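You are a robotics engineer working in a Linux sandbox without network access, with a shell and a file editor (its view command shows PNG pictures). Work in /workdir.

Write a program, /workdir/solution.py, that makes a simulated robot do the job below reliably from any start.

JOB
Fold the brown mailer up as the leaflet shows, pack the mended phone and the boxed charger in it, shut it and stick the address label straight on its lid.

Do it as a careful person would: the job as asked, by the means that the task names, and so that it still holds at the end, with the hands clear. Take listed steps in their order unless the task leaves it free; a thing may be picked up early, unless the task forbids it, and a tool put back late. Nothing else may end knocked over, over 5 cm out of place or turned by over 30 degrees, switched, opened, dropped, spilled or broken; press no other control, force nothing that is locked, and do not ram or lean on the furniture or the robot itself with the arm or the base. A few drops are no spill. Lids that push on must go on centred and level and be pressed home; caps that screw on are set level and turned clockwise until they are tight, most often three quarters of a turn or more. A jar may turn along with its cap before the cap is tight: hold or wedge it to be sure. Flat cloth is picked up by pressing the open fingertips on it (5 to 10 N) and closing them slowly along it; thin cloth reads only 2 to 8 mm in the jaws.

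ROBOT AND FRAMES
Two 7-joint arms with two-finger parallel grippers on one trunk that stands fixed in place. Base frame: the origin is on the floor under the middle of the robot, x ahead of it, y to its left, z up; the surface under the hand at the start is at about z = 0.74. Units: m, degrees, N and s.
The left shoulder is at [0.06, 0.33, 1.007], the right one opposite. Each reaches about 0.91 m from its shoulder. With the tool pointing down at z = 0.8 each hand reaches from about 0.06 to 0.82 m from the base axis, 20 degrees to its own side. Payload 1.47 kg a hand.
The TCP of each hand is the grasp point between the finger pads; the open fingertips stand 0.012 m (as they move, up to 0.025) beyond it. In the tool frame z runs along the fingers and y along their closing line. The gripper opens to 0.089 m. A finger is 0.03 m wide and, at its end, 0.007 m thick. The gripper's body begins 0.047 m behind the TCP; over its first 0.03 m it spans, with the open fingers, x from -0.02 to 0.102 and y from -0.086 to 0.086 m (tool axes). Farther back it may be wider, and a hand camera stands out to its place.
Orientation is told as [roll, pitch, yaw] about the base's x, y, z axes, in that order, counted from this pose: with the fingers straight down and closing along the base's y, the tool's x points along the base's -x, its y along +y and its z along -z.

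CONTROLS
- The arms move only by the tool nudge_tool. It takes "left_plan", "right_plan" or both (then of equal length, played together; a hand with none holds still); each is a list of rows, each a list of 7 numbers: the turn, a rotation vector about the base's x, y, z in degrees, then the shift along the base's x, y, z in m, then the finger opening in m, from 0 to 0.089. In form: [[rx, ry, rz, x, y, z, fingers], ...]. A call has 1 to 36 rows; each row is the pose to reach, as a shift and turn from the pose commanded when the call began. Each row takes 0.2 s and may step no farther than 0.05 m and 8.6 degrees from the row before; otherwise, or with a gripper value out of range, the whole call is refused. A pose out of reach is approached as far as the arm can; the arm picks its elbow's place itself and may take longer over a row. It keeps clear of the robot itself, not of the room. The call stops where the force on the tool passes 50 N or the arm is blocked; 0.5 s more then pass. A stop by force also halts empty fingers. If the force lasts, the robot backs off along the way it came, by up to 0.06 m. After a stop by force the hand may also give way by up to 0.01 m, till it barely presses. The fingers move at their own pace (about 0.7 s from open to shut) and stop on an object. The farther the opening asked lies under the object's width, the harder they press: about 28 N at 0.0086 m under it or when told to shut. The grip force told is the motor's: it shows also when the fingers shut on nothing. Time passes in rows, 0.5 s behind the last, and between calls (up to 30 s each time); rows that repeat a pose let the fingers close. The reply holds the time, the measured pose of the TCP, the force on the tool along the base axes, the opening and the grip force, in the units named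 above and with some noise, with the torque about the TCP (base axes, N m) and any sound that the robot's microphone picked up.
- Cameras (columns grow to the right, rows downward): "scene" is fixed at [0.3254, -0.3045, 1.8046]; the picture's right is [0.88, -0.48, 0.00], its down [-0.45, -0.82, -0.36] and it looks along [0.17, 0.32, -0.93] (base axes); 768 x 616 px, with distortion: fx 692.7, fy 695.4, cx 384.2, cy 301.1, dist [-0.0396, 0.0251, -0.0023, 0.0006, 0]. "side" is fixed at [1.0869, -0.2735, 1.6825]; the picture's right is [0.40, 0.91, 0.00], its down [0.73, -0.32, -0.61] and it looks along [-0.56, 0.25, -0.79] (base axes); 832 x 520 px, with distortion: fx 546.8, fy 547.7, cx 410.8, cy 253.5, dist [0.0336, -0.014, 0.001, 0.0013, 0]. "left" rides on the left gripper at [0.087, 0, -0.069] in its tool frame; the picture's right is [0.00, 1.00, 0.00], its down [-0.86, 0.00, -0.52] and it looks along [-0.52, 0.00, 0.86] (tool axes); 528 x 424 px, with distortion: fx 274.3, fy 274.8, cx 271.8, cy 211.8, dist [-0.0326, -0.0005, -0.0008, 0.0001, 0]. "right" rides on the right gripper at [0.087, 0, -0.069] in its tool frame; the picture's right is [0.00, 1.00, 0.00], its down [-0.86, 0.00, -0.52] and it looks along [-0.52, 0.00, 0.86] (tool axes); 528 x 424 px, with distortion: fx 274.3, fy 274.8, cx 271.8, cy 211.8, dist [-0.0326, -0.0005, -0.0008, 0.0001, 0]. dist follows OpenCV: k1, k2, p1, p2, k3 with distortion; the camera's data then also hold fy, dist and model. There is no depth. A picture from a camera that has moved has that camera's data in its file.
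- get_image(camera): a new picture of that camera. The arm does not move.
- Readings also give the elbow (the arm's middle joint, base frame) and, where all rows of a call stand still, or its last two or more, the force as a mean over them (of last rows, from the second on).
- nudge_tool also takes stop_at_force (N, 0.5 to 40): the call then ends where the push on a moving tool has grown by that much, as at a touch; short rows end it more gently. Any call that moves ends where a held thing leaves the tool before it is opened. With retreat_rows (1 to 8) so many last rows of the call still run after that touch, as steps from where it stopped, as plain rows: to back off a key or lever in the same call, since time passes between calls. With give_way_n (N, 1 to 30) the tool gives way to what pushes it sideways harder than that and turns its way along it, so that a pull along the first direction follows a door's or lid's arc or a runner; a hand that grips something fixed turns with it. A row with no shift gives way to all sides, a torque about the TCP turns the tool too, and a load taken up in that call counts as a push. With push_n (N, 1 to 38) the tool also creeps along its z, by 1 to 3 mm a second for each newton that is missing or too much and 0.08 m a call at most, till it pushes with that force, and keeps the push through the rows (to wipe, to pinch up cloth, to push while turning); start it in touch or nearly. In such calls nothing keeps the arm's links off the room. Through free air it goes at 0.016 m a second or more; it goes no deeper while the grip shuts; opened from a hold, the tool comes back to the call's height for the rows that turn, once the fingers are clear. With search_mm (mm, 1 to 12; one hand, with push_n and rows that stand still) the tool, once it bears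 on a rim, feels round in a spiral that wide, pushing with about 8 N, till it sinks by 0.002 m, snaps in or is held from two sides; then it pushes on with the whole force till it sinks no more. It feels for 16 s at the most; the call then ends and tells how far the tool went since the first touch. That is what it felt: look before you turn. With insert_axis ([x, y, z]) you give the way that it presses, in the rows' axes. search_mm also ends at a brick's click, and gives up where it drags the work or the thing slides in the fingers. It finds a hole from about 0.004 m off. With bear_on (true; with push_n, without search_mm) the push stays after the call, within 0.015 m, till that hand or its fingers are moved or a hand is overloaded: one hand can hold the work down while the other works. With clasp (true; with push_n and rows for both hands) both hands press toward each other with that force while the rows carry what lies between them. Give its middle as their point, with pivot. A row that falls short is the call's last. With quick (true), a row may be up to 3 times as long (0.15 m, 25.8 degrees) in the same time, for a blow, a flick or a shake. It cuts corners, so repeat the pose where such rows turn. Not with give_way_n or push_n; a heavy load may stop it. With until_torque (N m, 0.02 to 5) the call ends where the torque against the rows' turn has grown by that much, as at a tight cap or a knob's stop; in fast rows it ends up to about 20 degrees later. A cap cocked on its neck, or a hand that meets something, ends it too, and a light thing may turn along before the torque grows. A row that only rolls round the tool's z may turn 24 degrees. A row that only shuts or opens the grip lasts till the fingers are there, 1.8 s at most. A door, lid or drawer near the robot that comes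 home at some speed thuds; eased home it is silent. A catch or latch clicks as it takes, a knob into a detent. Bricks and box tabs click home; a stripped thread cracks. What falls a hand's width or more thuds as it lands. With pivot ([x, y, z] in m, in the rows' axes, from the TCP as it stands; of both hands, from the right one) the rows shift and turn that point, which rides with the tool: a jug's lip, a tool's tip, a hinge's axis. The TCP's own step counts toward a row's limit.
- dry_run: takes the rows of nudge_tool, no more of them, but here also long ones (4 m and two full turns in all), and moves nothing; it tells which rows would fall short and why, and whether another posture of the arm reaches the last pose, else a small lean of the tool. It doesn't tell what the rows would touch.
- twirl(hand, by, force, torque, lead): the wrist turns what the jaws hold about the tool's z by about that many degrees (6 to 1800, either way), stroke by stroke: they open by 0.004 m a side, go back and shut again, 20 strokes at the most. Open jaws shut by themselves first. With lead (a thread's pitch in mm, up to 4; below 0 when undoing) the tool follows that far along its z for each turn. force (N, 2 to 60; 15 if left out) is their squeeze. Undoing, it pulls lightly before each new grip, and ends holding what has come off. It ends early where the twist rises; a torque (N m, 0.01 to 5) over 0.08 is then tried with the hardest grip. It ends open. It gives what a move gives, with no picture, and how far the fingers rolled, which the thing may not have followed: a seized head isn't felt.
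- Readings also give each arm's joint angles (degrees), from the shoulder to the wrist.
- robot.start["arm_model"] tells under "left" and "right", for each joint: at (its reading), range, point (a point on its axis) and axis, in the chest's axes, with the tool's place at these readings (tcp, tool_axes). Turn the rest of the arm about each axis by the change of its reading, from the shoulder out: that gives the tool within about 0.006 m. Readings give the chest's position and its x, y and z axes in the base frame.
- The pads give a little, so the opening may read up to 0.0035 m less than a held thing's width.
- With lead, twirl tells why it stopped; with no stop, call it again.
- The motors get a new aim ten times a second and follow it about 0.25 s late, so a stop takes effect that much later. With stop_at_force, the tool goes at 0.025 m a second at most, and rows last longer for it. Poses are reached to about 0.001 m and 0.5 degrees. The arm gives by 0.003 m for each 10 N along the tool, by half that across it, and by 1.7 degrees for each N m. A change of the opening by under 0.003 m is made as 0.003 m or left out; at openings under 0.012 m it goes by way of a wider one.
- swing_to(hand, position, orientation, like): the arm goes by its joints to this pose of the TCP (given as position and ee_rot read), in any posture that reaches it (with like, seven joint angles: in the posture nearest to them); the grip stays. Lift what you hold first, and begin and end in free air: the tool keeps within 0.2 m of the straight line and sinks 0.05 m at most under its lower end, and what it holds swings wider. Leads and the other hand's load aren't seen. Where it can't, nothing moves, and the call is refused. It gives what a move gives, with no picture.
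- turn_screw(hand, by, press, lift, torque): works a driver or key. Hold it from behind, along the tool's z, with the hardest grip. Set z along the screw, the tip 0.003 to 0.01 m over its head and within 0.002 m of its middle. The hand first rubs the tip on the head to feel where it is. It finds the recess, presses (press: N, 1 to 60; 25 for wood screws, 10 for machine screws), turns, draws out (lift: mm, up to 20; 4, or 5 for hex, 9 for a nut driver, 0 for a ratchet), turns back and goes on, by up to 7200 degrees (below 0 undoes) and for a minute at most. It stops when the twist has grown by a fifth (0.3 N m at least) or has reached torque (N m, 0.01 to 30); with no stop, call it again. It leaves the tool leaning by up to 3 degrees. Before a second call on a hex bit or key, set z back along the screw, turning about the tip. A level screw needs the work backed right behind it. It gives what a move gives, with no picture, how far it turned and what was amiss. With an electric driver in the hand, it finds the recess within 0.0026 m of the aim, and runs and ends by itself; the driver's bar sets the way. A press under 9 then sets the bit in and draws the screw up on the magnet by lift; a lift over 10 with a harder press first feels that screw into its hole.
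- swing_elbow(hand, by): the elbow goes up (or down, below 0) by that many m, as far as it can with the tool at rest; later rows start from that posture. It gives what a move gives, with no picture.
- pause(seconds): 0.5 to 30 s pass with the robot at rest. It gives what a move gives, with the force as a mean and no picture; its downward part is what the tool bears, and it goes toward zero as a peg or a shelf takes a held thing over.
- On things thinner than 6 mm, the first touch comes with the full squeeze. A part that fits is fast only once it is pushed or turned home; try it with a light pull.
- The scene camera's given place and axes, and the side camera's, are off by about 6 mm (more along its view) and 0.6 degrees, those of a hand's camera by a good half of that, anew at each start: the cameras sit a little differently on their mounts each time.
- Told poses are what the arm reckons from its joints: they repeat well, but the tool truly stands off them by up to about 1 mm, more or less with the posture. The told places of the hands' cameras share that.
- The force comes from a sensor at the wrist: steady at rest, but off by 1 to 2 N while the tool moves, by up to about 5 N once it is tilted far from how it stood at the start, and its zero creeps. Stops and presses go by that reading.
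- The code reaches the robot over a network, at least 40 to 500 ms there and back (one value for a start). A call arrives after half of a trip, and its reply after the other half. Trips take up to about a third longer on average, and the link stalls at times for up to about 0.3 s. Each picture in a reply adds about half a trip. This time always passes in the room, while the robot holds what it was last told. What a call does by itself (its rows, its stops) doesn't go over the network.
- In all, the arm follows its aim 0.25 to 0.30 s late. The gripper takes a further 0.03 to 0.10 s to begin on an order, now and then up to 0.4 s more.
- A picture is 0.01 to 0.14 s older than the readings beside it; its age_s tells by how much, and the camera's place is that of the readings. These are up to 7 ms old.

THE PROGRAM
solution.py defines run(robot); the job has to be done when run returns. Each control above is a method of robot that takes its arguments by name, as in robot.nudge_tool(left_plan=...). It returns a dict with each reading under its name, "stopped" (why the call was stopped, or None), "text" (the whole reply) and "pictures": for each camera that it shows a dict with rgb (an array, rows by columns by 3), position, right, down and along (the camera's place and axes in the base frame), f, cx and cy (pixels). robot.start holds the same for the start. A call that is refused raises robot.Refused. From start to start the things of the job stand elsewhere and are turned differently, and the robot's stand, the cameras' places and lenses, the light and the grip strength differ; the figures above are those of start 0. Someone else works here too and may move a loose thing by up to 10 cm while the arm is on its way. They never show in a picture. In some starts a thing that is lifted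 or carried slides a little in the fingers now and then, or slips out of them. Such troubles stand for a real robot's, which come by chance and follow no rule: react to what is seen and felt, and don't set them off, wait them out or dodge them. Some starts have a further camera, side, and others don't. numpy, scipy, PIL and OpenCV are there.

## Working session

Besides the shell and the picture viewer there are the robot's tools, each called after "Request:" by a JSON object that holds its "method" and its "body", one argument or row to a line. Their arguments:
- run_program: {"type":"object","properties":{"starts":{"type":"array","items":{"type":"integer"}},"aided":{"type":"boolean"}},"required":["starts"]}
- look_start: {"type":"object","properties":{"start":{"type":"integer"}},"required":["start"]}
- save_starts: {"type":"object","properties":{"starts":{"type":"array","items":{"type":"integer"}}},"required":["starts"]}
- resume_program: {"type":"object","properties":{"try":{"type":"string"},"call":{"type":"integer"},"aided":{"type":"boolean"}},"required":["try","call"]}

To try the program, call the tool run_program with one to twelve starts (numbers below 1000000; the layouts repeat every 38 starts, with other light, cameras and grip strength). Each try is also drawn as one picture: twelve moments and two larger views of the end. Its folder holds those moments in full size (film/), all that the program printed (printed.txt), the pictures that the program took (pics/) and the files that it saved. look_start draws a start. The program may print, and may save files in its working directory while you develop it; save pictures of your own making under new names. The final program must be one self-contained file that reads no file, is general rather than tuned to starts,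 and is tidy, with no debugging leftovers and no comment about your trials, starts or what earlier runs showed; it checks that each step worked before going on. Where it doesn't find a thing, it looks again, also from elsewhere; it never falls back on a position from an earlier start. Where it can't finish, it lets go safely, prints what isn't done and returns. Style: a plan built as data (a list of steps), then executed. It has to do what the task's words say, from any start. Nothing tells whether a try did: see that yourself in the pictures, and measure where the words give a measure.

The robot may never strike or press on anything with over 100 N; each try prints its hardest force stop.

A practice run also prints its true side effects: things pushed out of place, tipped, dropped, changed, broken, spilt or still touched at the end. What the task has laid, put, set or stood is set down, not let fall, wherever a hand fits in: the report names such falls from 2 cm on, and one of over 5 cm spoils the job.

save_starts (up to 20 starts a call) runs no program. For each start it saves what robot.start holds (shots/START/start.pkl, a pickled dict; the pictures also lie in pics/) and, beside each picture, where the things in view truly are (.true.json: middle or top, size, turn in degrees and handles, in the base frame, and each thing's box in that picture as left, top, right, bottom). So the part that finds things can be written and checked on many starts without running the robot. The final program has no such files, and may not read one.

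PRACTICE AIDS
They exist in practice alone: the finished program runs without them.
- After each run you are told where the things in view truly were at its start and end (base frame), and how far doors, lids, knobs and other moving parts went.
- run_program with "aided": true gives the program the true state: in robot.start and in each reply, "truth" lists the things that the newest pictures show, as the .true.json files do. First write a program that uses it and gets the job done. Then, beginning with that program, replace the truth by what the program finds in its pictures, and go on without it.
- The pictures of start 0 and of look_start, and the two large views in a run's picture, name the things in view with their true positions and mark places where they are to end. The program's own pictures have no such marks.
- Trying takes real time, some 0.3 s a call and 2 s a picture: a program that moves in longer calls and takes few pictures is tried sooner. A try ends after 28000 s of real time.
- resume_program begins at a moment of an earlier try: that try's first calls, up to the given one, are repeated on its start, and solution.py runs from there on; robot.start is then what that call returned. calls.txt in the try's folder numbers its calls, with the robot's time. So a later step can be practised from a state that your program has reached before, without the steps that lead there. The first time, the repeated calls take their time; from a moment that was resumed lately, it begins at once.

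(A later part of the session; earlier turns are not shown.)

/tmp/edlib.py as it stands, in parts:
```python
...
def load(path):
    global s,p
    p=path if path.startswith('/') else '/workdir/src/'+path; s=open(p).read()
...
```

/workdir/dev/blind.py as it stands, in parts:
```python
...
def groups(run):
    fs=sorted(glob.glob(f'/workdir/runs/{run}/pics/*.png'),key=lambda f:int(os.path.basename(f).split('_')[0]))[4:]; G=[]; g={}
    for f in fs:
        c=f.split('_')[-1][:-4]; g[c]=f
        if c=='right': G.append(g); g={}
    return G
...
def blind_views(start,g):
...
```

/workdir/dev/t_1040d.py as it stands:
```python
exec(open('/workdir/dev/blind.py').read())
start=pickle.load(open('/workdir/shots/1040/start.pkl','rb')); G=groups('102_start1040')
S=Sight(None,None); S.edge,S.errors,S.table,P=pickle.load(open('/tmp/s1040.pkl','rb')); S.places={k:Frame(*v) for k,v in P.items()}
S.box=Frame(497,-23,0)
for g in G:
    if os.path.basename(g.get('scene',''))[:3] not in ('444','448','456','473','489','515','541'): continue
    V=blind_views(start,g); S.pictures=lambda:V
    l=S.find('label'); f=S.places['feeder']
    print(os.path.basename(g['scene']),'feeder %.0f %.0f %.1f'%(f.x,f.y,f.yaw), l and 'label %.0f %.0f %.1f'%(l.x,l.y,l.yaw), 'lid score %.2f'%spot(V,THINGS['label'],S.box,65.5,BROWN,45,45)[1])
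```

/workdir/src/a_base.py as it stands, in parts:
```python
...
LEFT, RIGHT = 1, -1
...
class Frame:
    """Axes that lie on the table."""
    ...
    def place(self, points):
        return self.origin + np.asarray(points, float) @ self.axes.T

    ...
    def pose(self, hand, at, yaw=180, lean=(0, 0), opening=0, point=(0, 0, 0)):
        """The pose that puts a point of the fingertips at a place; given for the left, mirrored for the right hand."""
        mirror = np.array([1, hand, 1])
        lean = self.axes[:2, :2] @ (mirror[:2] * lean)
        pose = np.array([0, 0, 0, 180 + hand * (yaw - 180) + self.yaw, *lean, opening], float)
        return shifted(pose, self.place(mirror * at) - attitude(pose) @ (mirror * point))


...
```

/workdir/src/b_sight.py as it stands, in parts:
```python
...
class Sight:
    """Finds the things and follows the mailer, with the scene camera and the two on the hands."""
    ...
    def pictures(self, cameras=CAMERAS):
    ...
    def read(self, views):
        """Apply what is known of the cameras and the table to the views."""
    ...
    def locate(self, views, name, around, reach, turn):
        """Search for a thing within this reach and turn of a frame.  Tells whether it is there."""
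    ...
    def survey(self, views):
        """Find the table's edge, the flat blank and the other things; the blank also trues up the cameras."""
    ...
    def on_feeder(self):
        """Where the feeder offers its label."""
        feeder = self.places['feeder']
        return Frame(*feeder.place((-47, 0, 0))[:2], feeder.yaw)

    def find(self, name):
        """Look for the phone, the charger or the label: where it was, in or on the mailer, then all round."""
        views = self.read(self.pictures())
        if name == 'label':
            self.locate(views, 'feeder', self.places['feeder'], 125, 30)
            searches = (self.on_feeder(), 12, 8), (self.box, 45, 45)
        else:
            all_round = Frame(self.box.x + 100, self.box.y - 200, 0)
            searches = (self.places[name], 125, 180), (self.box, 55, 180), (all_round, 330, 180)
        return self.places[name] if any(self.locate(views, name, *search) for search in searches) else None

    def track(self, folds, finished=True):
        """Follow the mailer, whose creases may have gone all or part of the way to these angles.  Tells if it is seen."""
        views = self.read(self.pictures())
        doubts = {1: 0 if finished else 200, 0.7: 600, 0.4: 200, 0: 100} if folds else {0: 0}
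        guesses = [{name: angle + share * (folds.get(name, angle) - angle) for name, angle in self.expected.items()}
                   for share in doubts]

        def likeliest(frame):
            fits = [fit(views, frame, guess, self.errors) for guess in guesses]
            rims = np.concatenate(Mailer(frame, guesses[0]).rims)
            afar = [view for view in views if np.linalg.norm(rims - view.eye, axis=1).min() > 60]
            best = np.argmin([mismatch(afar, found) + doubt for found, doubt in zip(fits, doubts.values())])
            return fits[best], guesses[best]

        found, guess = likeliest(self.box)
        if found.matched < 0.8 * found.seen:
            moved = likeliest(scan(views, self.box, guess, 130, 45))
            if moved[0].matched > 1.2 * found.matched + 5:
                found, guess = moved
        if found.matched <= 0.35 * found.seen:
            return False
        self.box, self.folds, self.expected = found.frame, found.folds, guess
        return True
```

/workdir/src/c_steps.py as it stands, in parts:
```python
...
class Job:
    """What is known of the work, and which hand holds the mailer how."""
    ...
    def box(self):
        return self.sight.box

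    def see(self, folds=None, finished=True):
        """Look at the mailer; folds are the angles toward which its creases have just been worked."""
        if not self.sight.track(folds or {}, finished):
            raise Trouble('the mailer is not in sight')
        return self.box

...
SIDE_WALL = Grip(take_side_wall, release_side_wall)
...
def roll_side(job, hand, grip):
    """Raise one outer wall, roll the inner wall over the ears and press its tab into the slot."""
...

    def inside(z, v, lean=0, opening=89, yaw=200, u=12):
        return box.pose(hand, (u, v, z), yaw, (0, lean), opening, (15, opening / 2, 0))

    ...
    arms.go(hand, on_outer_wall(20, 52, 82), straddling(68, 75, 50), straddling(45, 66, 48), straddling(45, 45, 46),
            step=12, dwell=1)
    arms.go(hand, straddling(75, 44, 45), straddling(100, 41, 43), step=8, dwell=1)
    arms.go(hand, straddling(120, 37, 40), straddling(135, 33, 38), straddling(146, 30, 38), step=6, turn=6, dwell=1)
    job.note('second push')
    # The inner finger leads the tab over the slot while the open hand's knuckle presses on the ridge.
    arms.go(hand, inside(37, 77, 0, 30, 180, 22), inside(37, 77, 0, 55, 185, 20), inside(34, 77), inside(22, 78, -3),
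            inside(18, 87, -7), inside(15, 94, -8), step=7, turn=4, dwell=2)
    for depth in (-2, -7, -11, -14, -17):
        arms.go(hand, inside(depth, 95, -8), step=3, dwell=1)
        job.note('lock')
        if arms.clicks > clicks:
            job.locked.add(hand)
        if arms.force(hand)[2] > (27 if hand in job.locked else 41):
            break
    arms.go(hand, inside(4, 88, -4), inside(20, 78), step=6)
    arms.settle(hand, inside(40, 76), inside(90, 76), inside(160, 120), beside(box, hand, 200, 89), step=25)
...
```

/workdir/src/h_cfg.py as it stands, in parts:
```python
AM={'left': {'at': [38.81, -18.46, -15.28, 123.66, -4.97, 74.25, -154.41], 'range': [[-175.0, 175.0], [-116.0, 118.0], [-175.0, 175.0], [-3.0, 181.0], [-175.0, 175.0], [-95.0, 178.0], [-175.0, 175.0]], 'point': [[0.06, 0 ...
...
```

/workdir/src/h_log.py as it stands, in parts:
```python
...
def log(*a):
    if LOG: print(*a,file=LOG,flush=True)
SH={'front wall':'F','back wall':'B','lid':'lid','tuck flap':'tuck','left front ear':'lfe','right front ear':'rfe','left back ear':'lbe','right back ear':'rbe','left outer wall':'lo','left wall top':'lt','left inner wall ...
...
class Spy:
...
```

```bash
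cd /workdir; cp -r src dev/src_v2; python - <<'EOF'
import re
p='src/b_sight.py'; s=open(p).read()
old=s[s.index("    def find(self, name):"):s.index("    def track(self")]
new='''    def find(self, name):
        """Look for the phone, the charger or the label: where it was, in or on the mailer, then all round."""
        views = self.read(self.pictures())
        if name == 'label':
            there = self.locate(views, name, self.box, 45, 45) or self.label_offered(views)
        else:
            all_round = Frame(self.box.x + 100, self.box.y - 200, 0)
            searches = (self.places[name], 125, 180), (self.box, 55, 180), (all_round, 330, 180)
            there = any(self.locate(views, name, *search) for search in searches)
        return self.places[name] if there else None

'''
s=s.replace(old,'''    def label_offered(self, views):
        """Whether the label is on its feeder.  The feeder is known by it: without it, it keeps its place."""
        known = self.places['feeder']
        self.locate(views, 'feeder', known, 125, 30)
        offered = self.locate(views, 'label', self.on_feeder(), 12, 8)
        if not offered:
            self.places['feeder'] = known
        return offered

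'''+new)
open(p,'w').write(s)
EOF
cat > dev/t_1049.py <<'EOF'
exec(open('/workdir/dev/blind.py').read())
start=pickle.load(open('/workdir/shots/1049/start.pkl','rb')); G=groups('102_start1049')
S=Sight(None,None); S.survey([v for g in G[:4] for v in blind_views(start,g)]); print(S.edge,S.errors.round(1))
E=dict(S.expected); E.update({'front wall': 88, 'back wall': 86,'left front ear':89,'left back ear':87,'left outer wall':89,'left wall top':88,'left inner wall':91,'right front ear':85,'right back ear':78,'right outer wall':32})
S.expected=E; S.box=Frame(470,-20,0)
for g in G:
    if os.path.basename(g.get('scene',''))[:3] not in ('270','277','283','313','317','323','354','358','364'): continue
    V=blind_views(start,g); S.pictures=lambda:V
    if g['scene'].endswith('283_scene.png'): st=dict(errors=S.errors.tolist(),table={k:v.tolist() for k,v in S.table.items()},box=(float(S.box.x),float(S.box.y),float(S.box.yaw)),edge=float(S.edge),places={k:(float(v.x),float(v.y),float(v.yaw)) for k,v in S.places.items()},expected={k:float(v) for k,v in S.expected.items()})
    ok=S.track({}); b=S.box
    print(os.path.basename(g['scene']),ok,'box %.1f %.1f %.1f'%(b.x,b.y,b.yaw),{SH[k]:round(v) for k,v in S.folds.items()})
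open('/workdir/src/h_cfg.py','w').write(f"AM={start['arm_model']!r}\nCHEST={list(start['chest position'])!r}\nST={st!r}\n")
EOF
python dev/t_1049.py
cat > src/h_x.py <<'EOF'
# ======== experiment
NOTES=('second push','lead','lock','first push')
def run(robot):
    robot=Spy(robot); t=time.time()
    robot.start.setdefault('arm_model',AM); robot.start.setdefault('chest position',CHEST); robot.start.setdefault('truth',[])
    job=Job(robot); s=job.sight
    s.errors=np.array(ST['errors']); s.table={k:np.float32(v) for k,v in ST['table'].items()}; s.box=Frame(*ST['box']); s.edge=ST['edge']
    s.places={k:Frame(*v) for k,v in ST['places'].items()}; s.expected=s.folds=ST['expected']
    job.arms.pose[LEFT][6]=0; job.holding=SIDE_WALL,LEFT; job.locked={LEFT}
    job.see()
    try: roll_side(job,RIGHT,SIDE_WALL)
    except Trouble as e: log('TROUBLE',e)
    job.note('lock')
    log('real',time.time()-t)
EOF
python - <<'EOF'
p='/workdir/src/c_steps.py'; s=open(p).read()
s=s.replace("    for depth in (-2, -7, -11, -14, -17):","    job.note('lead')\n    for depth in (-2, -7, -11, -14, -17):")
open(p,'w').write(s)
EOF
grep -c "np.float64\|array(" src/h_cfg.py; src/mk h_log.py h_cfg.py h_x.py; python dev/t_1040d.py
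```

```text
428.5 [[ -1.2   0.4 -13.7   0.   -0.2   0. ]
 [ -1.6   2.4  -1.8  -0.3  -0.   -0.3]
 [  2.5  -0.8  -4.9  -0.5  -0.1  -0.2]]
270_scene.png True box 492.0 -126.0 -0.2 {'F': 88, 'B': 89, 'lid': 0, 'tuck': -1, 'lfe': 89, 'lbe': 87, 'lo': 89, 'lt': 88, 'li': 91, 'lw': 0, 'rfe': 85, 'rbe': 78, 'ro': 31, 'rt': 0, 'ri': 0, 'rw': 0}
277_scene.png True box 492.1 -125.6 -0.1 {'F': 89, 'B': 88, 'lid': 0, 'tuck': -1, 'lfe': 89, 'lbe': 87, 'lo': 90, 'lt': 88, 'li': 91, 'lw': 0, 'rfe': 85, 'rbe': 78, 'ro': 30, 'rt': 0, 'ri': 0, 'rw': 0}
283_scene.png True box 492.0 -126.0 0.0 {'F': 88, 'B': 88, 'lid': 0, 'tuck': -1, 'lfe': 89, 'lbe': 87, 'lo': 90, 'lt': 88, 'li': 91, 'lw': 1, 'rfe': 85, 'rbe': 78, 'ro': 30, 'rt': 0, 'ri': 0, 'rw': 0}
313_scene.png True box 493.3 -126.2 -0.3 {'F': 88, 'B': 90, 'lid': 0, 'tuck': -1, 'lfe': 89, 'lbe': 87, 'lo': 89, 'lt': 88, 'li': 91, 'lw': 1, 'rfe': 85, 'rbe': 78, 'ro': 32, 'rt': 0, 'ri': 0, 'rw': 1}
317_scene.png True box 492.5 -125.7 -0.2 {'F': 89, 'B': 90, 'lid': 1, 'tuck': -1, 'lfe': 89, 'lbe': 87, 'lo': 89, 'lt': 88, 'li': 91, 'lw': 0, 'rfe': 85, 'rbe': 78, 'ro': 32, 'rt': 0, 'ri': 0, 'rw': 1}
323_scene.png True box 493.1 -126.3 0.5 {'F': 88, 'B': 90, 'lid': 1, 'tuck': -1, 'lfe': 89, 'lbe': 87, 'lo': 90, 'lt': 88, 'li': 91, 'lw': 0, 'rfe': 85, 'rbe': 78, 'ro': 32, 'rt': 0, 'ri': 0, 'rw': 2}
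354_scene.png True box 492.9 -126.8 -0.3 {'F': 89, 'B': 90, 'lid': 1, 'tuck': -1, 'lfe': 89, 'lbe': 87, 'lo': 89, 'lt': 88, 'li': 91, 'lw': 1, 'rfe': 84, 'rbe': 78, 'ro': 32, 'rt': 0, 'ri': 0, 'rw': 0}
358_scene.png True box 492.7 -126.1 -0.2 {'F': 89, 'B': 89, 'lid': 1, 'tuck': -1, 'lfe': 89, 'lbe': 87, 'lo': 89, 'lt': 88, 'li': 91, 'lw': 0, 'rfe': 85, 'rbe': 78, 'ro': 32, 'rt': 0, 'ri': 0, 'rw': 1}
364_scene.png True box 492.7 -126.2 0.3 {'F': 88, 'B': 89, 'lid': 1, 'tuck': -1, 'lfe': 89, 'lbe': 87, 'lo': 90, 'lt': 88, 'li': 91, 'lw': 0, 'rfe': 85, 'rbe': 78, 'ro': 32, 'rt': 0, 'ri': 0, 'rw': 1}
0
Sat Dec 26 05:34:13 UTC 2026
444_scene.png feeder 629 278 2.4 label 581 276 1.8 lid score 0.11
448_scene.png feeder 628 277 2.8 label 580 274 1.7 lid score 0.12
456_scene.png feeder 628 277 2.8 None lid score 0.12
473_scene.png feeder 628 277 2.8 label 496 -22 -0.1 lid score 0.80
489_scene.png feeder 628 277 2.8 label 501 -20 0.4 lid score 0.81
515_scene.png feeder 628 277 2.8 label 504 -19 0.4 lid score 0.81
541_scene.png feeder 628 277 2.8 label 504 -18 0.4 lid score 0.81
```

Request:
{"method": "resume_program", "body": {
  "try": "102_start1049",
  "call": 258,
  "aided": true
}}

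```text
start 1049: the program ran to its end; ended at 434 s after 27 calls; force stops 0; side effects: post box left side is still touched; post box left inner is still touched; picture: runs/105_start1049/film.png
truly, at the start (base frame, m): brown mailer middle [0.529, -0.036, 0.741], turned -107.0 degrees; mended phone middle [0.797, -0.414, 0.754], turned -90.0 degrees; brown mailer inside top [0.533, -0.037, 0.743], turned -107.0 degrees; boxed charger middle [0.68, -0.414, 0.756], turned -90.0 degrees; address label middle [0.548, 0.277, 0.815], turned -84.0 degrees; brown mailer right inner wall middle [0.472, -0.218, 0.741], turned to -0.0 degrees (shut 90.0, open 0.0); brown mailer right wall top middle [0.482, -0.186, 0.741], turned to -0.0 degrees (shut 90.0, open 0.0); brown mailer right outer wall middle [0.492, -0.154, 0.741], turned to -0.0 degrees (shut 90.0, open 0.0); brown mailer right back ear middle [0.572, -0.167, 0.741], turned to 0.0 degrees (shut 90.0, open 0.0); brown mailer left front ear middle [0.485, 0.096, 0.741], turned to -0.0 degrees (shut 90.0, open 0.0); brown mailer front wall middle [0.451, -0.011, 0.741], turned to -0.0 degrees (shut 90.0, open 0.0); brown mailer right lid wing middle [0.653, -0.184, 0.741], turned to 0.0 degrees (shut 90.0, open 0.0); brown mailer right front ear middle [0.418, -0.119, 0.741], turned to -0.0 degrees (shut 90.0, open 0.0); yellow job board middle [0.742, -0.414, 0.743], turned -90.0 degrees; brown mailer left outer wall middle [0.566, 0.083, 0.741], turned to -0.0 degrees (shut 90.0, open 0.0); brown mailer left wall top middle [0.576, 0.115, 0.741], turned to -0.0 degrees (shut 90.0, open 0.0)
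truly, at the end (base frame, m): brown mailer middle [0.49, -0.129, 0.741], turned -91.0 degrees; mended phone middle [0.797, -0.414, 0.754], turned -90.0 degrees; brown mailer inside top [0.494, -0.129, 0.743], turned -91.0 degrees; boxed charger middle [0.68, -0.414, 0.756], turned -90.0 degrees; address label middle [0.548, 0.277, 0.815], turned -84.0 degrees; brown mailer left wall top middle [0.49, -0.039, 0.802], turned to 92.0 degrees (shut 90.0, open 0.0); brown mailer left inner wall middle [0.49, -0.042, 0.773], turned to 88.4 degrees (shut 90.0, open 0.0); brown mailer left outer wall middle [0.49, -0.036, 0.772], turned to 89.6 degrees (shut 90.0, open 0.0); brown mailer left back ear middle [0.52, -0.039, 0.771], turned to 89.4 degrees (shut 90.0, open 0.0); brown mailer left front ear middle [0.461, -0.039, 0.771], turned to 89.4 degrees (shut 90.0, open 0.0); brown mailer left lid wing middle [0.542, -0.025, 0.852], turned to 1.3 degrees (shut 90.0, open 0.0); brown mailer back wall middle [0.541, -0.13, 0.772], turned to 89.2 degrees (shut 90.0, open 0.0); brown mailer front wall middle [0.437, -0.129, 0.772], turned to 88.9 degrees (shut 90.0, open 0.0); brown mailer lid middle [0.542, -0.13, 0.852], turned to 1.2 degrees (shut 90.0, open 0.0); brown mailer right lid wing middle [0.54, -0.234, 0.853], turned to 1.1 degrees (shut 90.0, open 0.0); brown mailer tuck flap middle [0.541, -0.13, 0.929], turned to -0.0 degrees (shut 90.0, open 0.0)
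truly, parts that move: brown mailer right inner wall turns from 90 (shut) to 0 (open) degrees: -0 at the start, -0 to 95.3 on the way, 49.5 at the end; brown mailer right wall top turns from 90 (shut) to 0 (open) degrees: -0 at the start, -0 to 99.4 on the way, 78.3 at the end; brown mailer right outer wall turns from 90 (shut) to 0 (open) degrees: -0 at the start, -0 to 90.4 on the way, 88.7 at the end; brown mailer right back ear turns from 90 (shut) to 0 (open) degrees: 0 at the start, -30.4 to 149.8 on the way, 89.3 at the end; brown mailer left front ear turns from 90 (shut) to 0 (open) degrees: -0 at the start, -11.4 to 171.1 on the way, 89.4 at the end; brown mailer front wall turns from 90 (shut) to 0 (open) degrees: -0 at the start, -0.2 to 140.4 on the way, 88.9 at the end; brown mailer right lid wing turns from 90 (shut) to 0 (open) degrees: 0 at the start, 0 to 7.6 on the way, 1.1 at the end; brown mailer right front ear turns from 90 (shut) to 0 (open) degrees: -0 at the start, -11.4 to 167 on the way, 89.3 at the end
```

```bash
cd /workdir; cat $(ls -d runs/* | tail -1)/log.txt | cut -c1-260
```

```text
  0  392s track [] 159/161  490 -126 0.0 e(-1.8 -0.2 0.0) F=89 B=87 lfe=90 lbe=90 lo=90 lt=92 li=89  | l 5 89 35 F-2 2 10 o9.5 | r -7 -199 199 F-0 0 0 o25.9
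  1  406s note [n_module_as_main/_run_code/roll_side]  first push 490 -126 -0.3 e(-1.6 0.0 0.3) rfe=90 lbe=90 rbe=90 lo=90 lt=92 li=89 ro=90 rt=99 ri=54  | l 5 89 35 F0 1 9 o9.5 | r 7 -85 40 F-1 -0 5 o19.6
      squeezed  | l 5 89 35 F-0 1 9 o9.5 | r 6 -84 63 F-0 -2 -0 o65.5
      dragged  | l 6 91 35 F1 2 9 o9.5 | r 8 -78 30 F-2 -7 5 o61.9
  2  420s note [n_module_as_main/_run_code/roll_side]  second push 491 -125 -0.6 e(-2.3 -1.0 0.6) rfe=89 lbe=90 rbe=89 lo=90 lt=92 li=89 ro=89 rt=85 ri=74  | l 5 90 35 F1 2 9 o9.5 | r 6 -85 38 F0 -0 1 o19.3
  3  424s note [n_module_as_main/_run_code/roll_side]  lead 490 -130 0.0 e(-1.3 3.7 0.0) rfe=89 lbe=89 rbe=89 lo=90 lt=92 li=89 ro=89 rt=82 ri=86 rw=4  | l 4 86 35 F1 -5 5 o9.5 | r -12 -120 30 F-2 13 17 o89.3
  4  426s note [n_module_as_main/_run_code/roll_side]  lock 490 -130 0.3 e(-1.6 4.0 -0.3) rfe=89 lbe=89 rbe=89 lo=90 lt=92 li=89 ro=89 rt=81 ri=87  | l 4 86 35 F2 -5 5 o9.5 | r -8 -119 24 F-8 12 35 o89.3
  5  428s note [n_module_as_main/_run_code/roll_side]  lock 490 -131 0.3 e(-1.6 4.4 -0.3) rfe=89 lbe=89 rbe=89 lo=90 lt=92 li=89 ro=89 rt=80 ri=88  | l 4 86 35 F1 -5 6 o9.5 | r -7 -119 22 F-7 10 39 o89.3
  6  429s note [n_module_as_main/_run_code/roll_side]  lock 490 -131 0.3 e(-1.6 4.4 -0.3) rfe=89 lbe=89 rbe=89 lo=90 lt=92 li=89 ro=89 rt=80 ri=89  | l 3 86 35 F2 -6 5 o9.5 | r -5 -119 20 F-8 9 43 o89.3
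TROUBLE the tab has not clicked into its slot
  7  434s note [_run_module_as_main/_run_code]  lock 489 -129 -1.0 e(-0.7 3.0 1.0) F=89 B=89 lbe=89 lo=90 lt=92 li=88 ri=50  | l 4 87 35 F0 -3 7 o9.5 | r -10 -201 200 F-0 0 0 o88.4
real 136.14559316635132
```

```bash
cd /workdir; ls runs/105_start1049/pics runs/105_start1049/film | grep png | tr '\n' ' '; python - <<'EOF'
import glob,cv2,numpy as np,pickle
fs=sorted(glob.glob('/workdir/runs/105_start1049/pics/*.png'))
fs=[f for f in fs if 'scene' in f or 'side' in f][-6:]
ims=[]
for f in fs:
    im=cv2.imread(f); c=im[300:616,240:640] if 'scene' in f else im
    ims.append(cv2.resize(c,(640,506),interpolation=cv2.INTER_CUBIC))
cv2.imwrite('/workdir/dev/m.png',np.vstack([np.hstack(ims[:3]),np.hstack(ims[3:])]))
R=pickle.load(open('/workdir/runs/105_start1049/rec.pkl','rb'))
for r in R['rec']: n=r['now']; print(n['right_position'],n['right_ee_rot'],n['right_ft_force'],n['right_ft_torque'],n['right_joint angles'])
EOF
sed -n 355,380p dev/final_v2.py
```

```text
00_0s.png 01_34s.png 02_52s.png 03_77s.png 04_97s.png 05_130s.png 06_154s.png 07_200s.png 08_239s.png 09_302s.png 10_357s.png 11_434s.png 296_scene.png 297_left.png 298_right.png 303_side.png 312_side.png 314_side.png 316_side.png 318_side.png 320_side.png 323_side.png [0.4816, -0.3258, 0.9644] [0.0, 0.0, 90.0] [-0.3, 0.4, 0.1] [-0.08, -0.05, 0.0] [-13.0, -9.0, 12.9, 126.9, 2.3, 61.8, 88.7]
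[0.4953, -0.2111, 0.8053] [1.1, 0.2, 179.7] [-0.6, -0.4, 4.6] [0.1, -0.13, -0.06] [13.4, 11.8, 2.2, 132.0, -2.7, 36.3, 18.0]
[0.4948, -0.2112, 0.803] [1.0, 0.1, 180.0] [0.3, -0.1, 1.0] [-0.03, -0.05, -0.04] [14.0, 12.1, 1.6, 132.1, -2.3, 36.0, 17.4]
[0.4761, -0.2451, 0.7826] [4.9, 3.8, 161.5] [-2.2, 13.1, 16.8] [0.81, -0.49, 0.44] [17.3, 11.0, -4.0, 138.8, -10.8, 30.1, 41.4]
[0.4794, -0.2444, 0.776] [4.3, 6.4, 161.5] [-8.2, 11.6, 34.9] [0.74, -1.71, 0.51] [18.2, 11.7, -5.1, 140.2, -13.8, 25.7, 44.3]
[0.481, -0.2442, 0.7738] [4.1, 7.3, 161.3] [-7.3, 10.1, 39.1] [0.41, -2.1, 0.46] [18.8, 12.1, -5.7, 140.4, -15.0, 24.3, 45.8]
[0.4825, -0.2443, 0.7721] [4.0, 7.9, 161.2] [-8.4, 9.2, 43.4] [0.41, -2.29, 0.46] [19.1, 12.5, -6.1, 140.5, -15.8, 23.3, 46.6]
[0.4788, -0.3269, 0.9526] [0.1, 0.1, 159.9] [-0.4, 0.3, 0.3] [-0.06, -0.06, 0.01] [6.5, -8.7, -5.8, 128.9, -1.2, 59.7, 21.6]
def blank_panels():
    """The panels of the flat blank: each with its parent, a point of its crease, the way it extends, and its corners."""
    panels = {
        'floor': Panel(None, (0, 0), (1, 0), rectangle(-52.5, 52.5, -94, 94)),
        'front wall': Panel('floor', (-51.5, 0), (-1, 0), rectangle(-112.5, -51.5, -90, 90)),
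        'back wall': Panel('floor', (51.5, 0), (1, 0), rectangle(51.5, 112.7, -90, 90)),
        'lid': Panel('back wall', (112.7, 0), (1, 0), rectangle(112.7, 212.7, -83, 83)),
        'tuck flap': Panel('lid', (212.7, 0), (1, 0), both_sides([(212.7, 77.5), (247, 77.5), (261, 71.5), (267, 57.5)]))}
    ear = [(54, 90), (54, 137), (95, 137), (109, 113), (110.5, 90)]
    for hand in SIDE:
        for name, parent, crease, corners in (
                ('front ear', 'front wall', 90, [(-u, v) for u, v in ear]),
                ('back ear', 'back wall', 90, ear),
                ('outer wall', 'floor', 93.3, rectangle(-53, 53, 93.3, 154.3)),
                ('wall top', sided(hand, 'outer wall'), 154.3, rectangle(-48.7, 48.7, 154.3, 161.2)),
                ('inner wall', sided(hand, 'wall top'), 161.2, [(-48.6, 161.2), (48.6, 161.2), (45.8, 220), (-45.8, 220)]),
                ('lid wing', 'lid', 82, [(114.5, 82), (121, 101), (137, 120), (157, 134), (187, 134), (206, 82)])):
            panels[sided(hand, name)] = Panel(parent, (0, hand * crease), (0, hand), [(u, hand * v) for u, v in corners])
    return panels


PANELS = blank_panels()
CREASES = list(PANELS)[1:]


def borne_by(name):
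```

View /workdir/dev/m.png

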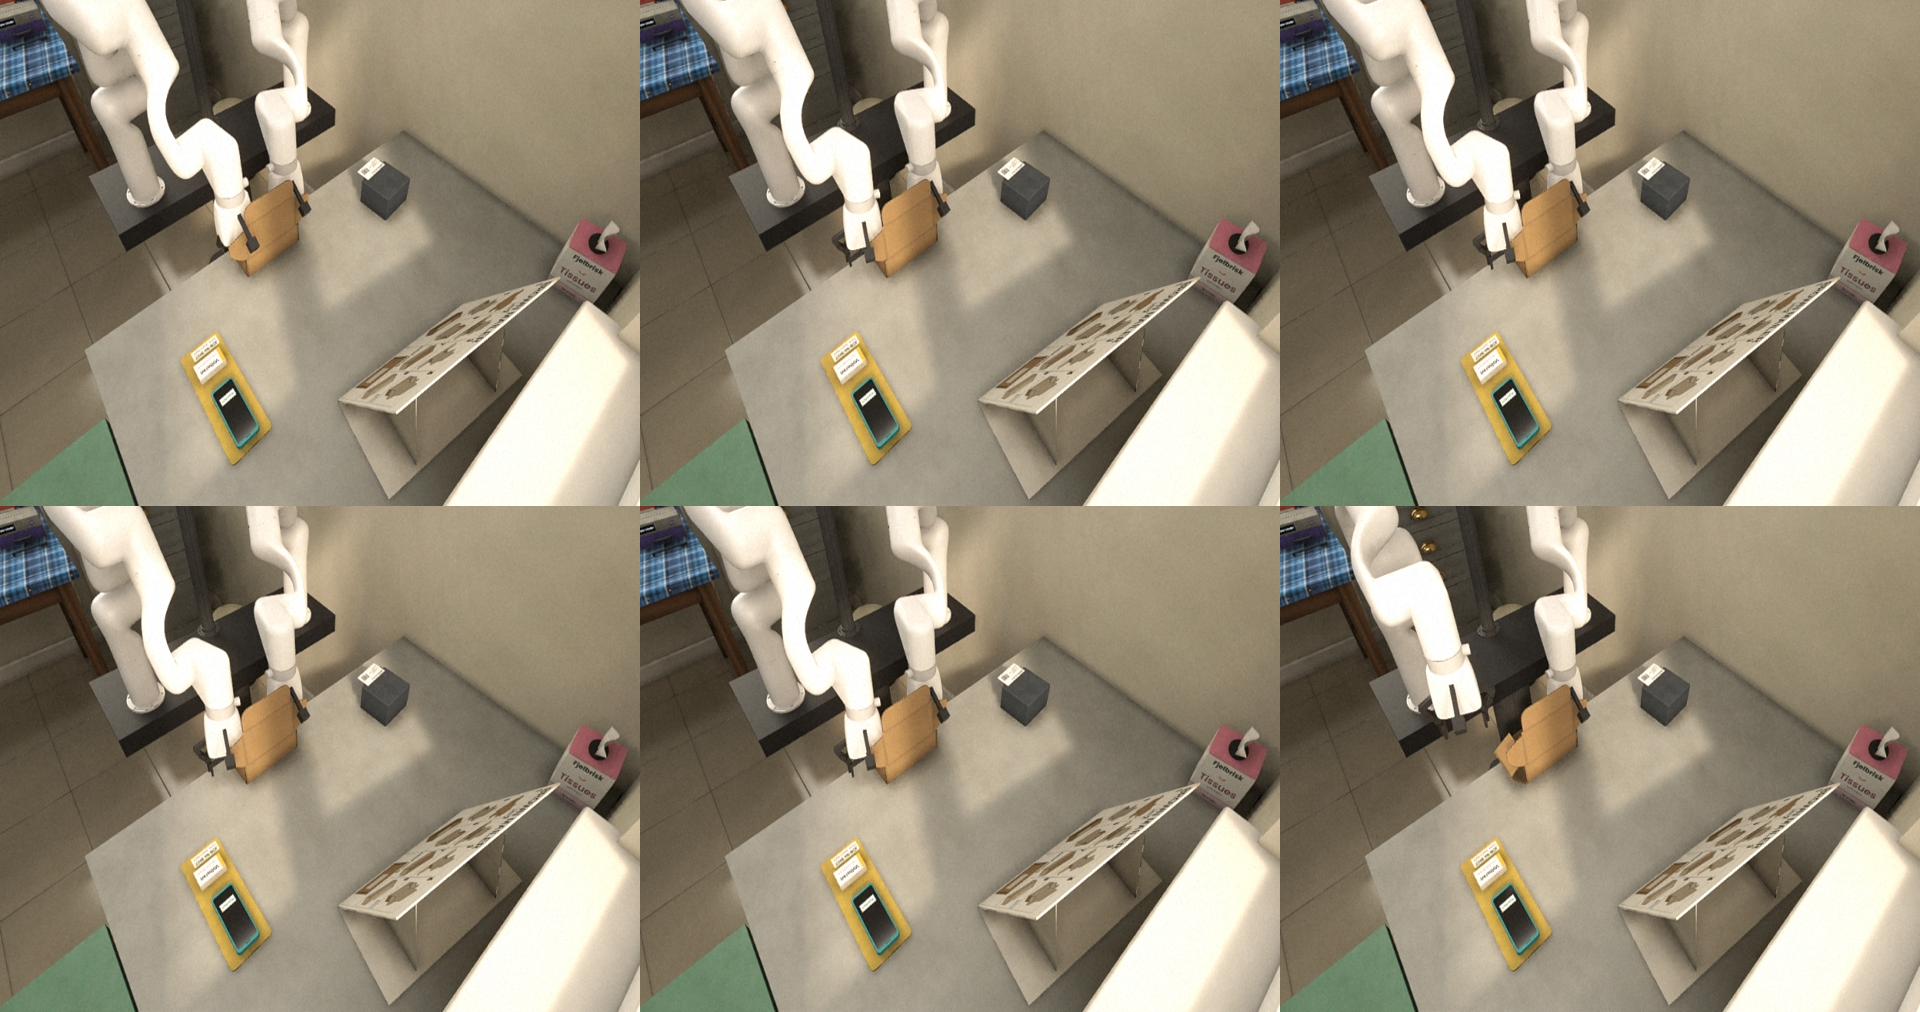

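```bash
cd /workdir; python - <<'EOF'
p='/workdir/src/c_steps.py'; s=open(p).read()
s=s.replace("def inside(z, v, lean=0, opening=89, yaw=200, u=12):","def inside(z, v, lean=0, opening=89, yaw=210, u=12):")
open(p,'w').write(s)
p='/workdir/src/h_x.py'; s=open(p).read()
s=s.replace("NOTES=('second push','lead','lock','first push')","NOTES=('lead','lock')")
open(p,'w').write(s)
EOF
src/mk h_log.py h_cfg.py h_x.py
```

```text
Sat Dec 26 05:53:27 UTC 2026
```

Request:
{"method": "resume_program", "body": {
  "try": "102_start1049",
  "call": 258,
  "aided": true
}}

```text
start 1049: the program ran to its end; ended at 438 s after 29 calls; force stops 0; side effects: post box left side is still touched; post box left inner is still touched; picture: runs/106_start1049/film.png
truly, at the start (base frame, m): brown mailer middle [0.529, -0.036, 0.741], turned -107.0 degrees; mended phone middle [0.797, -0.414, 0.754], turned -90.0 degrees; brown mailer inside top [0.533, -0.037, 0.743], turned -107.0 degrees; boxed charger middle [0.68, -0.414, 0.756], turned -90.0 degrees; address label middle [0.548, 0.277, 0.815], turned -84.0 degrees; brown mailer right inner wall middle [0.472, -0.218, 0.741], turned to -0.0 degrees (shut 90.0, open 0.0); brown mailer right wall top middle [0.482, -0.186, 0.741], turned to -0.0 degrees (shut 90.0, open 0.0); brown mailer right outer wall middle [0.492, -0.154, 0.741], turned to -0.0 degrees (shut 90.0, open 0.0); brown mailer right back ear middle [0.572, -0.167, 0.741], turned to 0.0 degrees (shut 90.0, open 0.0); brown mailer left front ear middle [0.485, 0.096, 0.741], turned to -0.0 degrees (shut 90.0, open 0.0); brown mailer front wall middle [0.451, -0.011, 0.741], turned to -0.0 degrees (shut 90.0, open 0.0); brown mailer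 right lid wing middle [0.653, -0.184, 0.741], turned to 0.0 degrees (shut 90.0, open 0.0); brown mailer right front ear middle [0.418, -0.119, 0.741], turned to -0.0 degrees (shut 90.0, open 0.0); yellow job board middle [0.742, -0.414, 0.743], turned -90.0 degrees; brown mailer left outer wall middle [0.566, 0.083, 0.741], turned to -0.0 degrees (shut 90.0, open 0.0); brown mailer left wall top middle [0.576, 0.115, 0.741], turned to -0.0 degrees (shut 90.0, open 0.0)
truly, at the end (base frame, m): brown mailer middle [0.489, -0.13, 0.742], turned -91.0 degrees; mended phone middle [0.797, -0.414, 0.754], turned -90.0 degrees; brown mailer inside top [0.493, -0.13, 0.743], turned -91.0 degrees; boxed charger middle [0.68, -0.414, 0.756], turned -90.0 degrees; address label middle [0.548, 0.277, 0.815], turned -84.0 degrees; brown mailer left wall top middle [0.49, -0.039, 0.802], turned to 92.0 degrees (shut 90.0, open 0.0); brown mailer left inner wall middle [0.49, -0.043, 0.773], turned to 88.5 degrees (shut 90.0, open 0.0); brown mailer left outer wall middle [0.49, -0.036, 0.772], turned to 89.6 degrees (shut 90.0, open 0.0); brown mailer left back ear middle [0.52, -0.04, 0.771], turned to 89.4 degrees (shut 90.0, open 0.0); brown mailer left front ear middle [0.461, -0.039, 0.771], turned to 89.4 degrees (shut 90.0, open 0.0); brown mailer left lid wing middle [0.543, -0.025, 0.852], turned to 1.3 degrees (shut 90.0, open 0.0); brown mailer back wall middle [0.541, -0.13, 0.772], turned to 89.4 degrees (shut 90.0, open 0.0); brown mailer front wall middle [0.437, -0.129, 0.772], turned to 88.9 degrees (shut 90.0, open 0.0); brown mailer lid middle [0.542, -0.13, 0.853], turned to -0.2 degrees (shut 90.0, open 0.0); brown mailer right lid wing middle [0.542,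 -0.234, 0.853], turned to -1.1 degrees (shut 90.0, open 0.0); brown mailer tuck flap middle [0.543, -0.129, 0.929], turned to -0.0 degrees (shut 90.0, open 0.0)
truly, parts that move: brown mailer right inner wall turns from 90 (shut) to 0 (open) degrees: -0 at the start, -0 to 98.6 on the way, 56.8 at the end; brown mailer right wall top turns from 90 (shut) to 0 (open) degrees: -0 at the start, -0 to 99.6 on the way, 72.2 at the end; brown mailer right outer wall turns from 90 (shut) to 0 (open) degrees: -0 at the start, -0 to 90.4 on the way, 88.8 at the end; brown mailer right back ear turns from 90 (shut) to 0 (open) degrees: 0 at the start, 0 to 90.1 on the way, 89.4 at the end; brown mailer left front ear turns from 90 (shut) to 0 (open) degrees: -0 at the start, -0 to 89.4 on the way, 89.4 at the end; brown mailer front wall turns from 90 (shut) to 0 (open) degrees: -0 at the start, -0 to 88.9 on the way, 88.9 at the end; brown mailer right lid wing turns from 90 (shut) to 0 (open) degrees: 0 at the start, -1.1 to 13.8 on the way, -1.1 at the end; brown mailer right front ear turns from 90 (shut) to 0 (open) degrees: -0 at the start, -0 to 90.1 on the way, 89.4 at the end
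```

```bash
cd /workdir; cat $(ls -d runs/* | tail -1)/log.txt | cut -c1-260
```

```text
  0  392s track [] 160/162  490 -126 0.0 e(-1.8 -0.3 0.0) F=89 B=87 lbe=90 lo=90 lt=92 li=89  | l 5 89 35 F-2 2 10 o9.5 | r -7 -199 199 F-0 0 0 o25.9
      first push  | l 5 89 35 F-1 1 8 o9.5 | r 6 -85 40 F-1 0 5 o19.3
      squeezed  | l 5 89 35 F-0 1 9 o9.5 | r 6 -85 64 F0 -1 0 o65.2
      dragged  | l 5 90 35 F0 2 9 o9.5 | r 8 -76 29 F-1 -6 4 o62.8
      second push  | l 5 90 35 F-0 1 8 o9.5 | r 6 -86 39 F1 0 2 o19.3
  1  425s note [n_module_as_main/_run_code/roll_side]  lead 490 -132 0.0 e(-1.3 6.0 0.0) rfe=89 lbe=89 rbe=89 lo=90 lt=92 li=89 ro=89 rt=82 ri=85 rw=14  | l 4 84 35 F1 -7 6 o9.5 | r -20 -116 26 F-1 14 11 o89.3
  2  427s note [n_module_as_main/_run_code/roll_side]  lock 490 -133 0.4 e(-1.6 6.2 -0.3) B=89 rfe=89 lbe=89 rbe=89 lo=90 lt=92 li=89 ro=89 rt=81 ri=87  | l 4 84 35 F2 -8 6 o9.5 | r -16 -115 18 F-6 12 27 o89.3
  3  429s note [n_module_as_main/_run_code/roll_side]  lock 490 -133 0.4 e(-1.6 6.2 -0.3) B=89 rfe=89 lbe=89 rbe=89 lo=90 lt=92 li=89 ro=89 rt=80 ri=88  | l 4 83 35 F3 -9 4 o9.5 | r -15 -114 15 F-5 12 28 o89.3
  4  430s note [n_module_as_main/_run_code/roll_side]  lock 490 -133 0.4 e(-1.6 6.2 -0.3) B=89 rfe=89 lbe=89 rbe=89 lo=90 lt=92 li=89 ro=89 rt=74 ri=98  | l 4 84 35 F1 -7 7 o9.5 | r -15 -116 9 F-3 10 26 o89.3
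  5  431s note [n_module_as_main/_run_code/roll_side]  lock 490 -133 0.4 e(-1.6 6.2 -0.3) B=89 rfe=89 lbe=89 rbe=89 lo=90 lt=92 li=89 ro=89 rt=74 ri=98  | l 4 84 35 F2 -8 5 o9.5 | r -15 -116 8 F-6 9 33 o89.3
  6  433s note [n_module_as_main/_run_code/roll_side]  lock 490 -133 0.4 e(-1.6 6.2 -0.3) B=89 rfe=89 lbe=89 rbe=89 lo=90 lt=92 li=89 ro=89 rt=74 ri=99  | l 4 84 35 F2 -8 5 o9.5 | r -15 -116 8 F-8 8 40 o89.3
TROUBLE the tab has not clicked into its slot
  7  438s note [_run_module_as_main/_run_code]  lock 489 -130 -1.0 e(-0.4 3.2 1.0) F=89 B=89 lbe=89 lo=90 lt=92 li=88 ri=57  | l 4 87 35 F-1 -2 8 o9.5 | r -10 -200 200 F-0 0 0 o88.7
real 132.7564423084259
```

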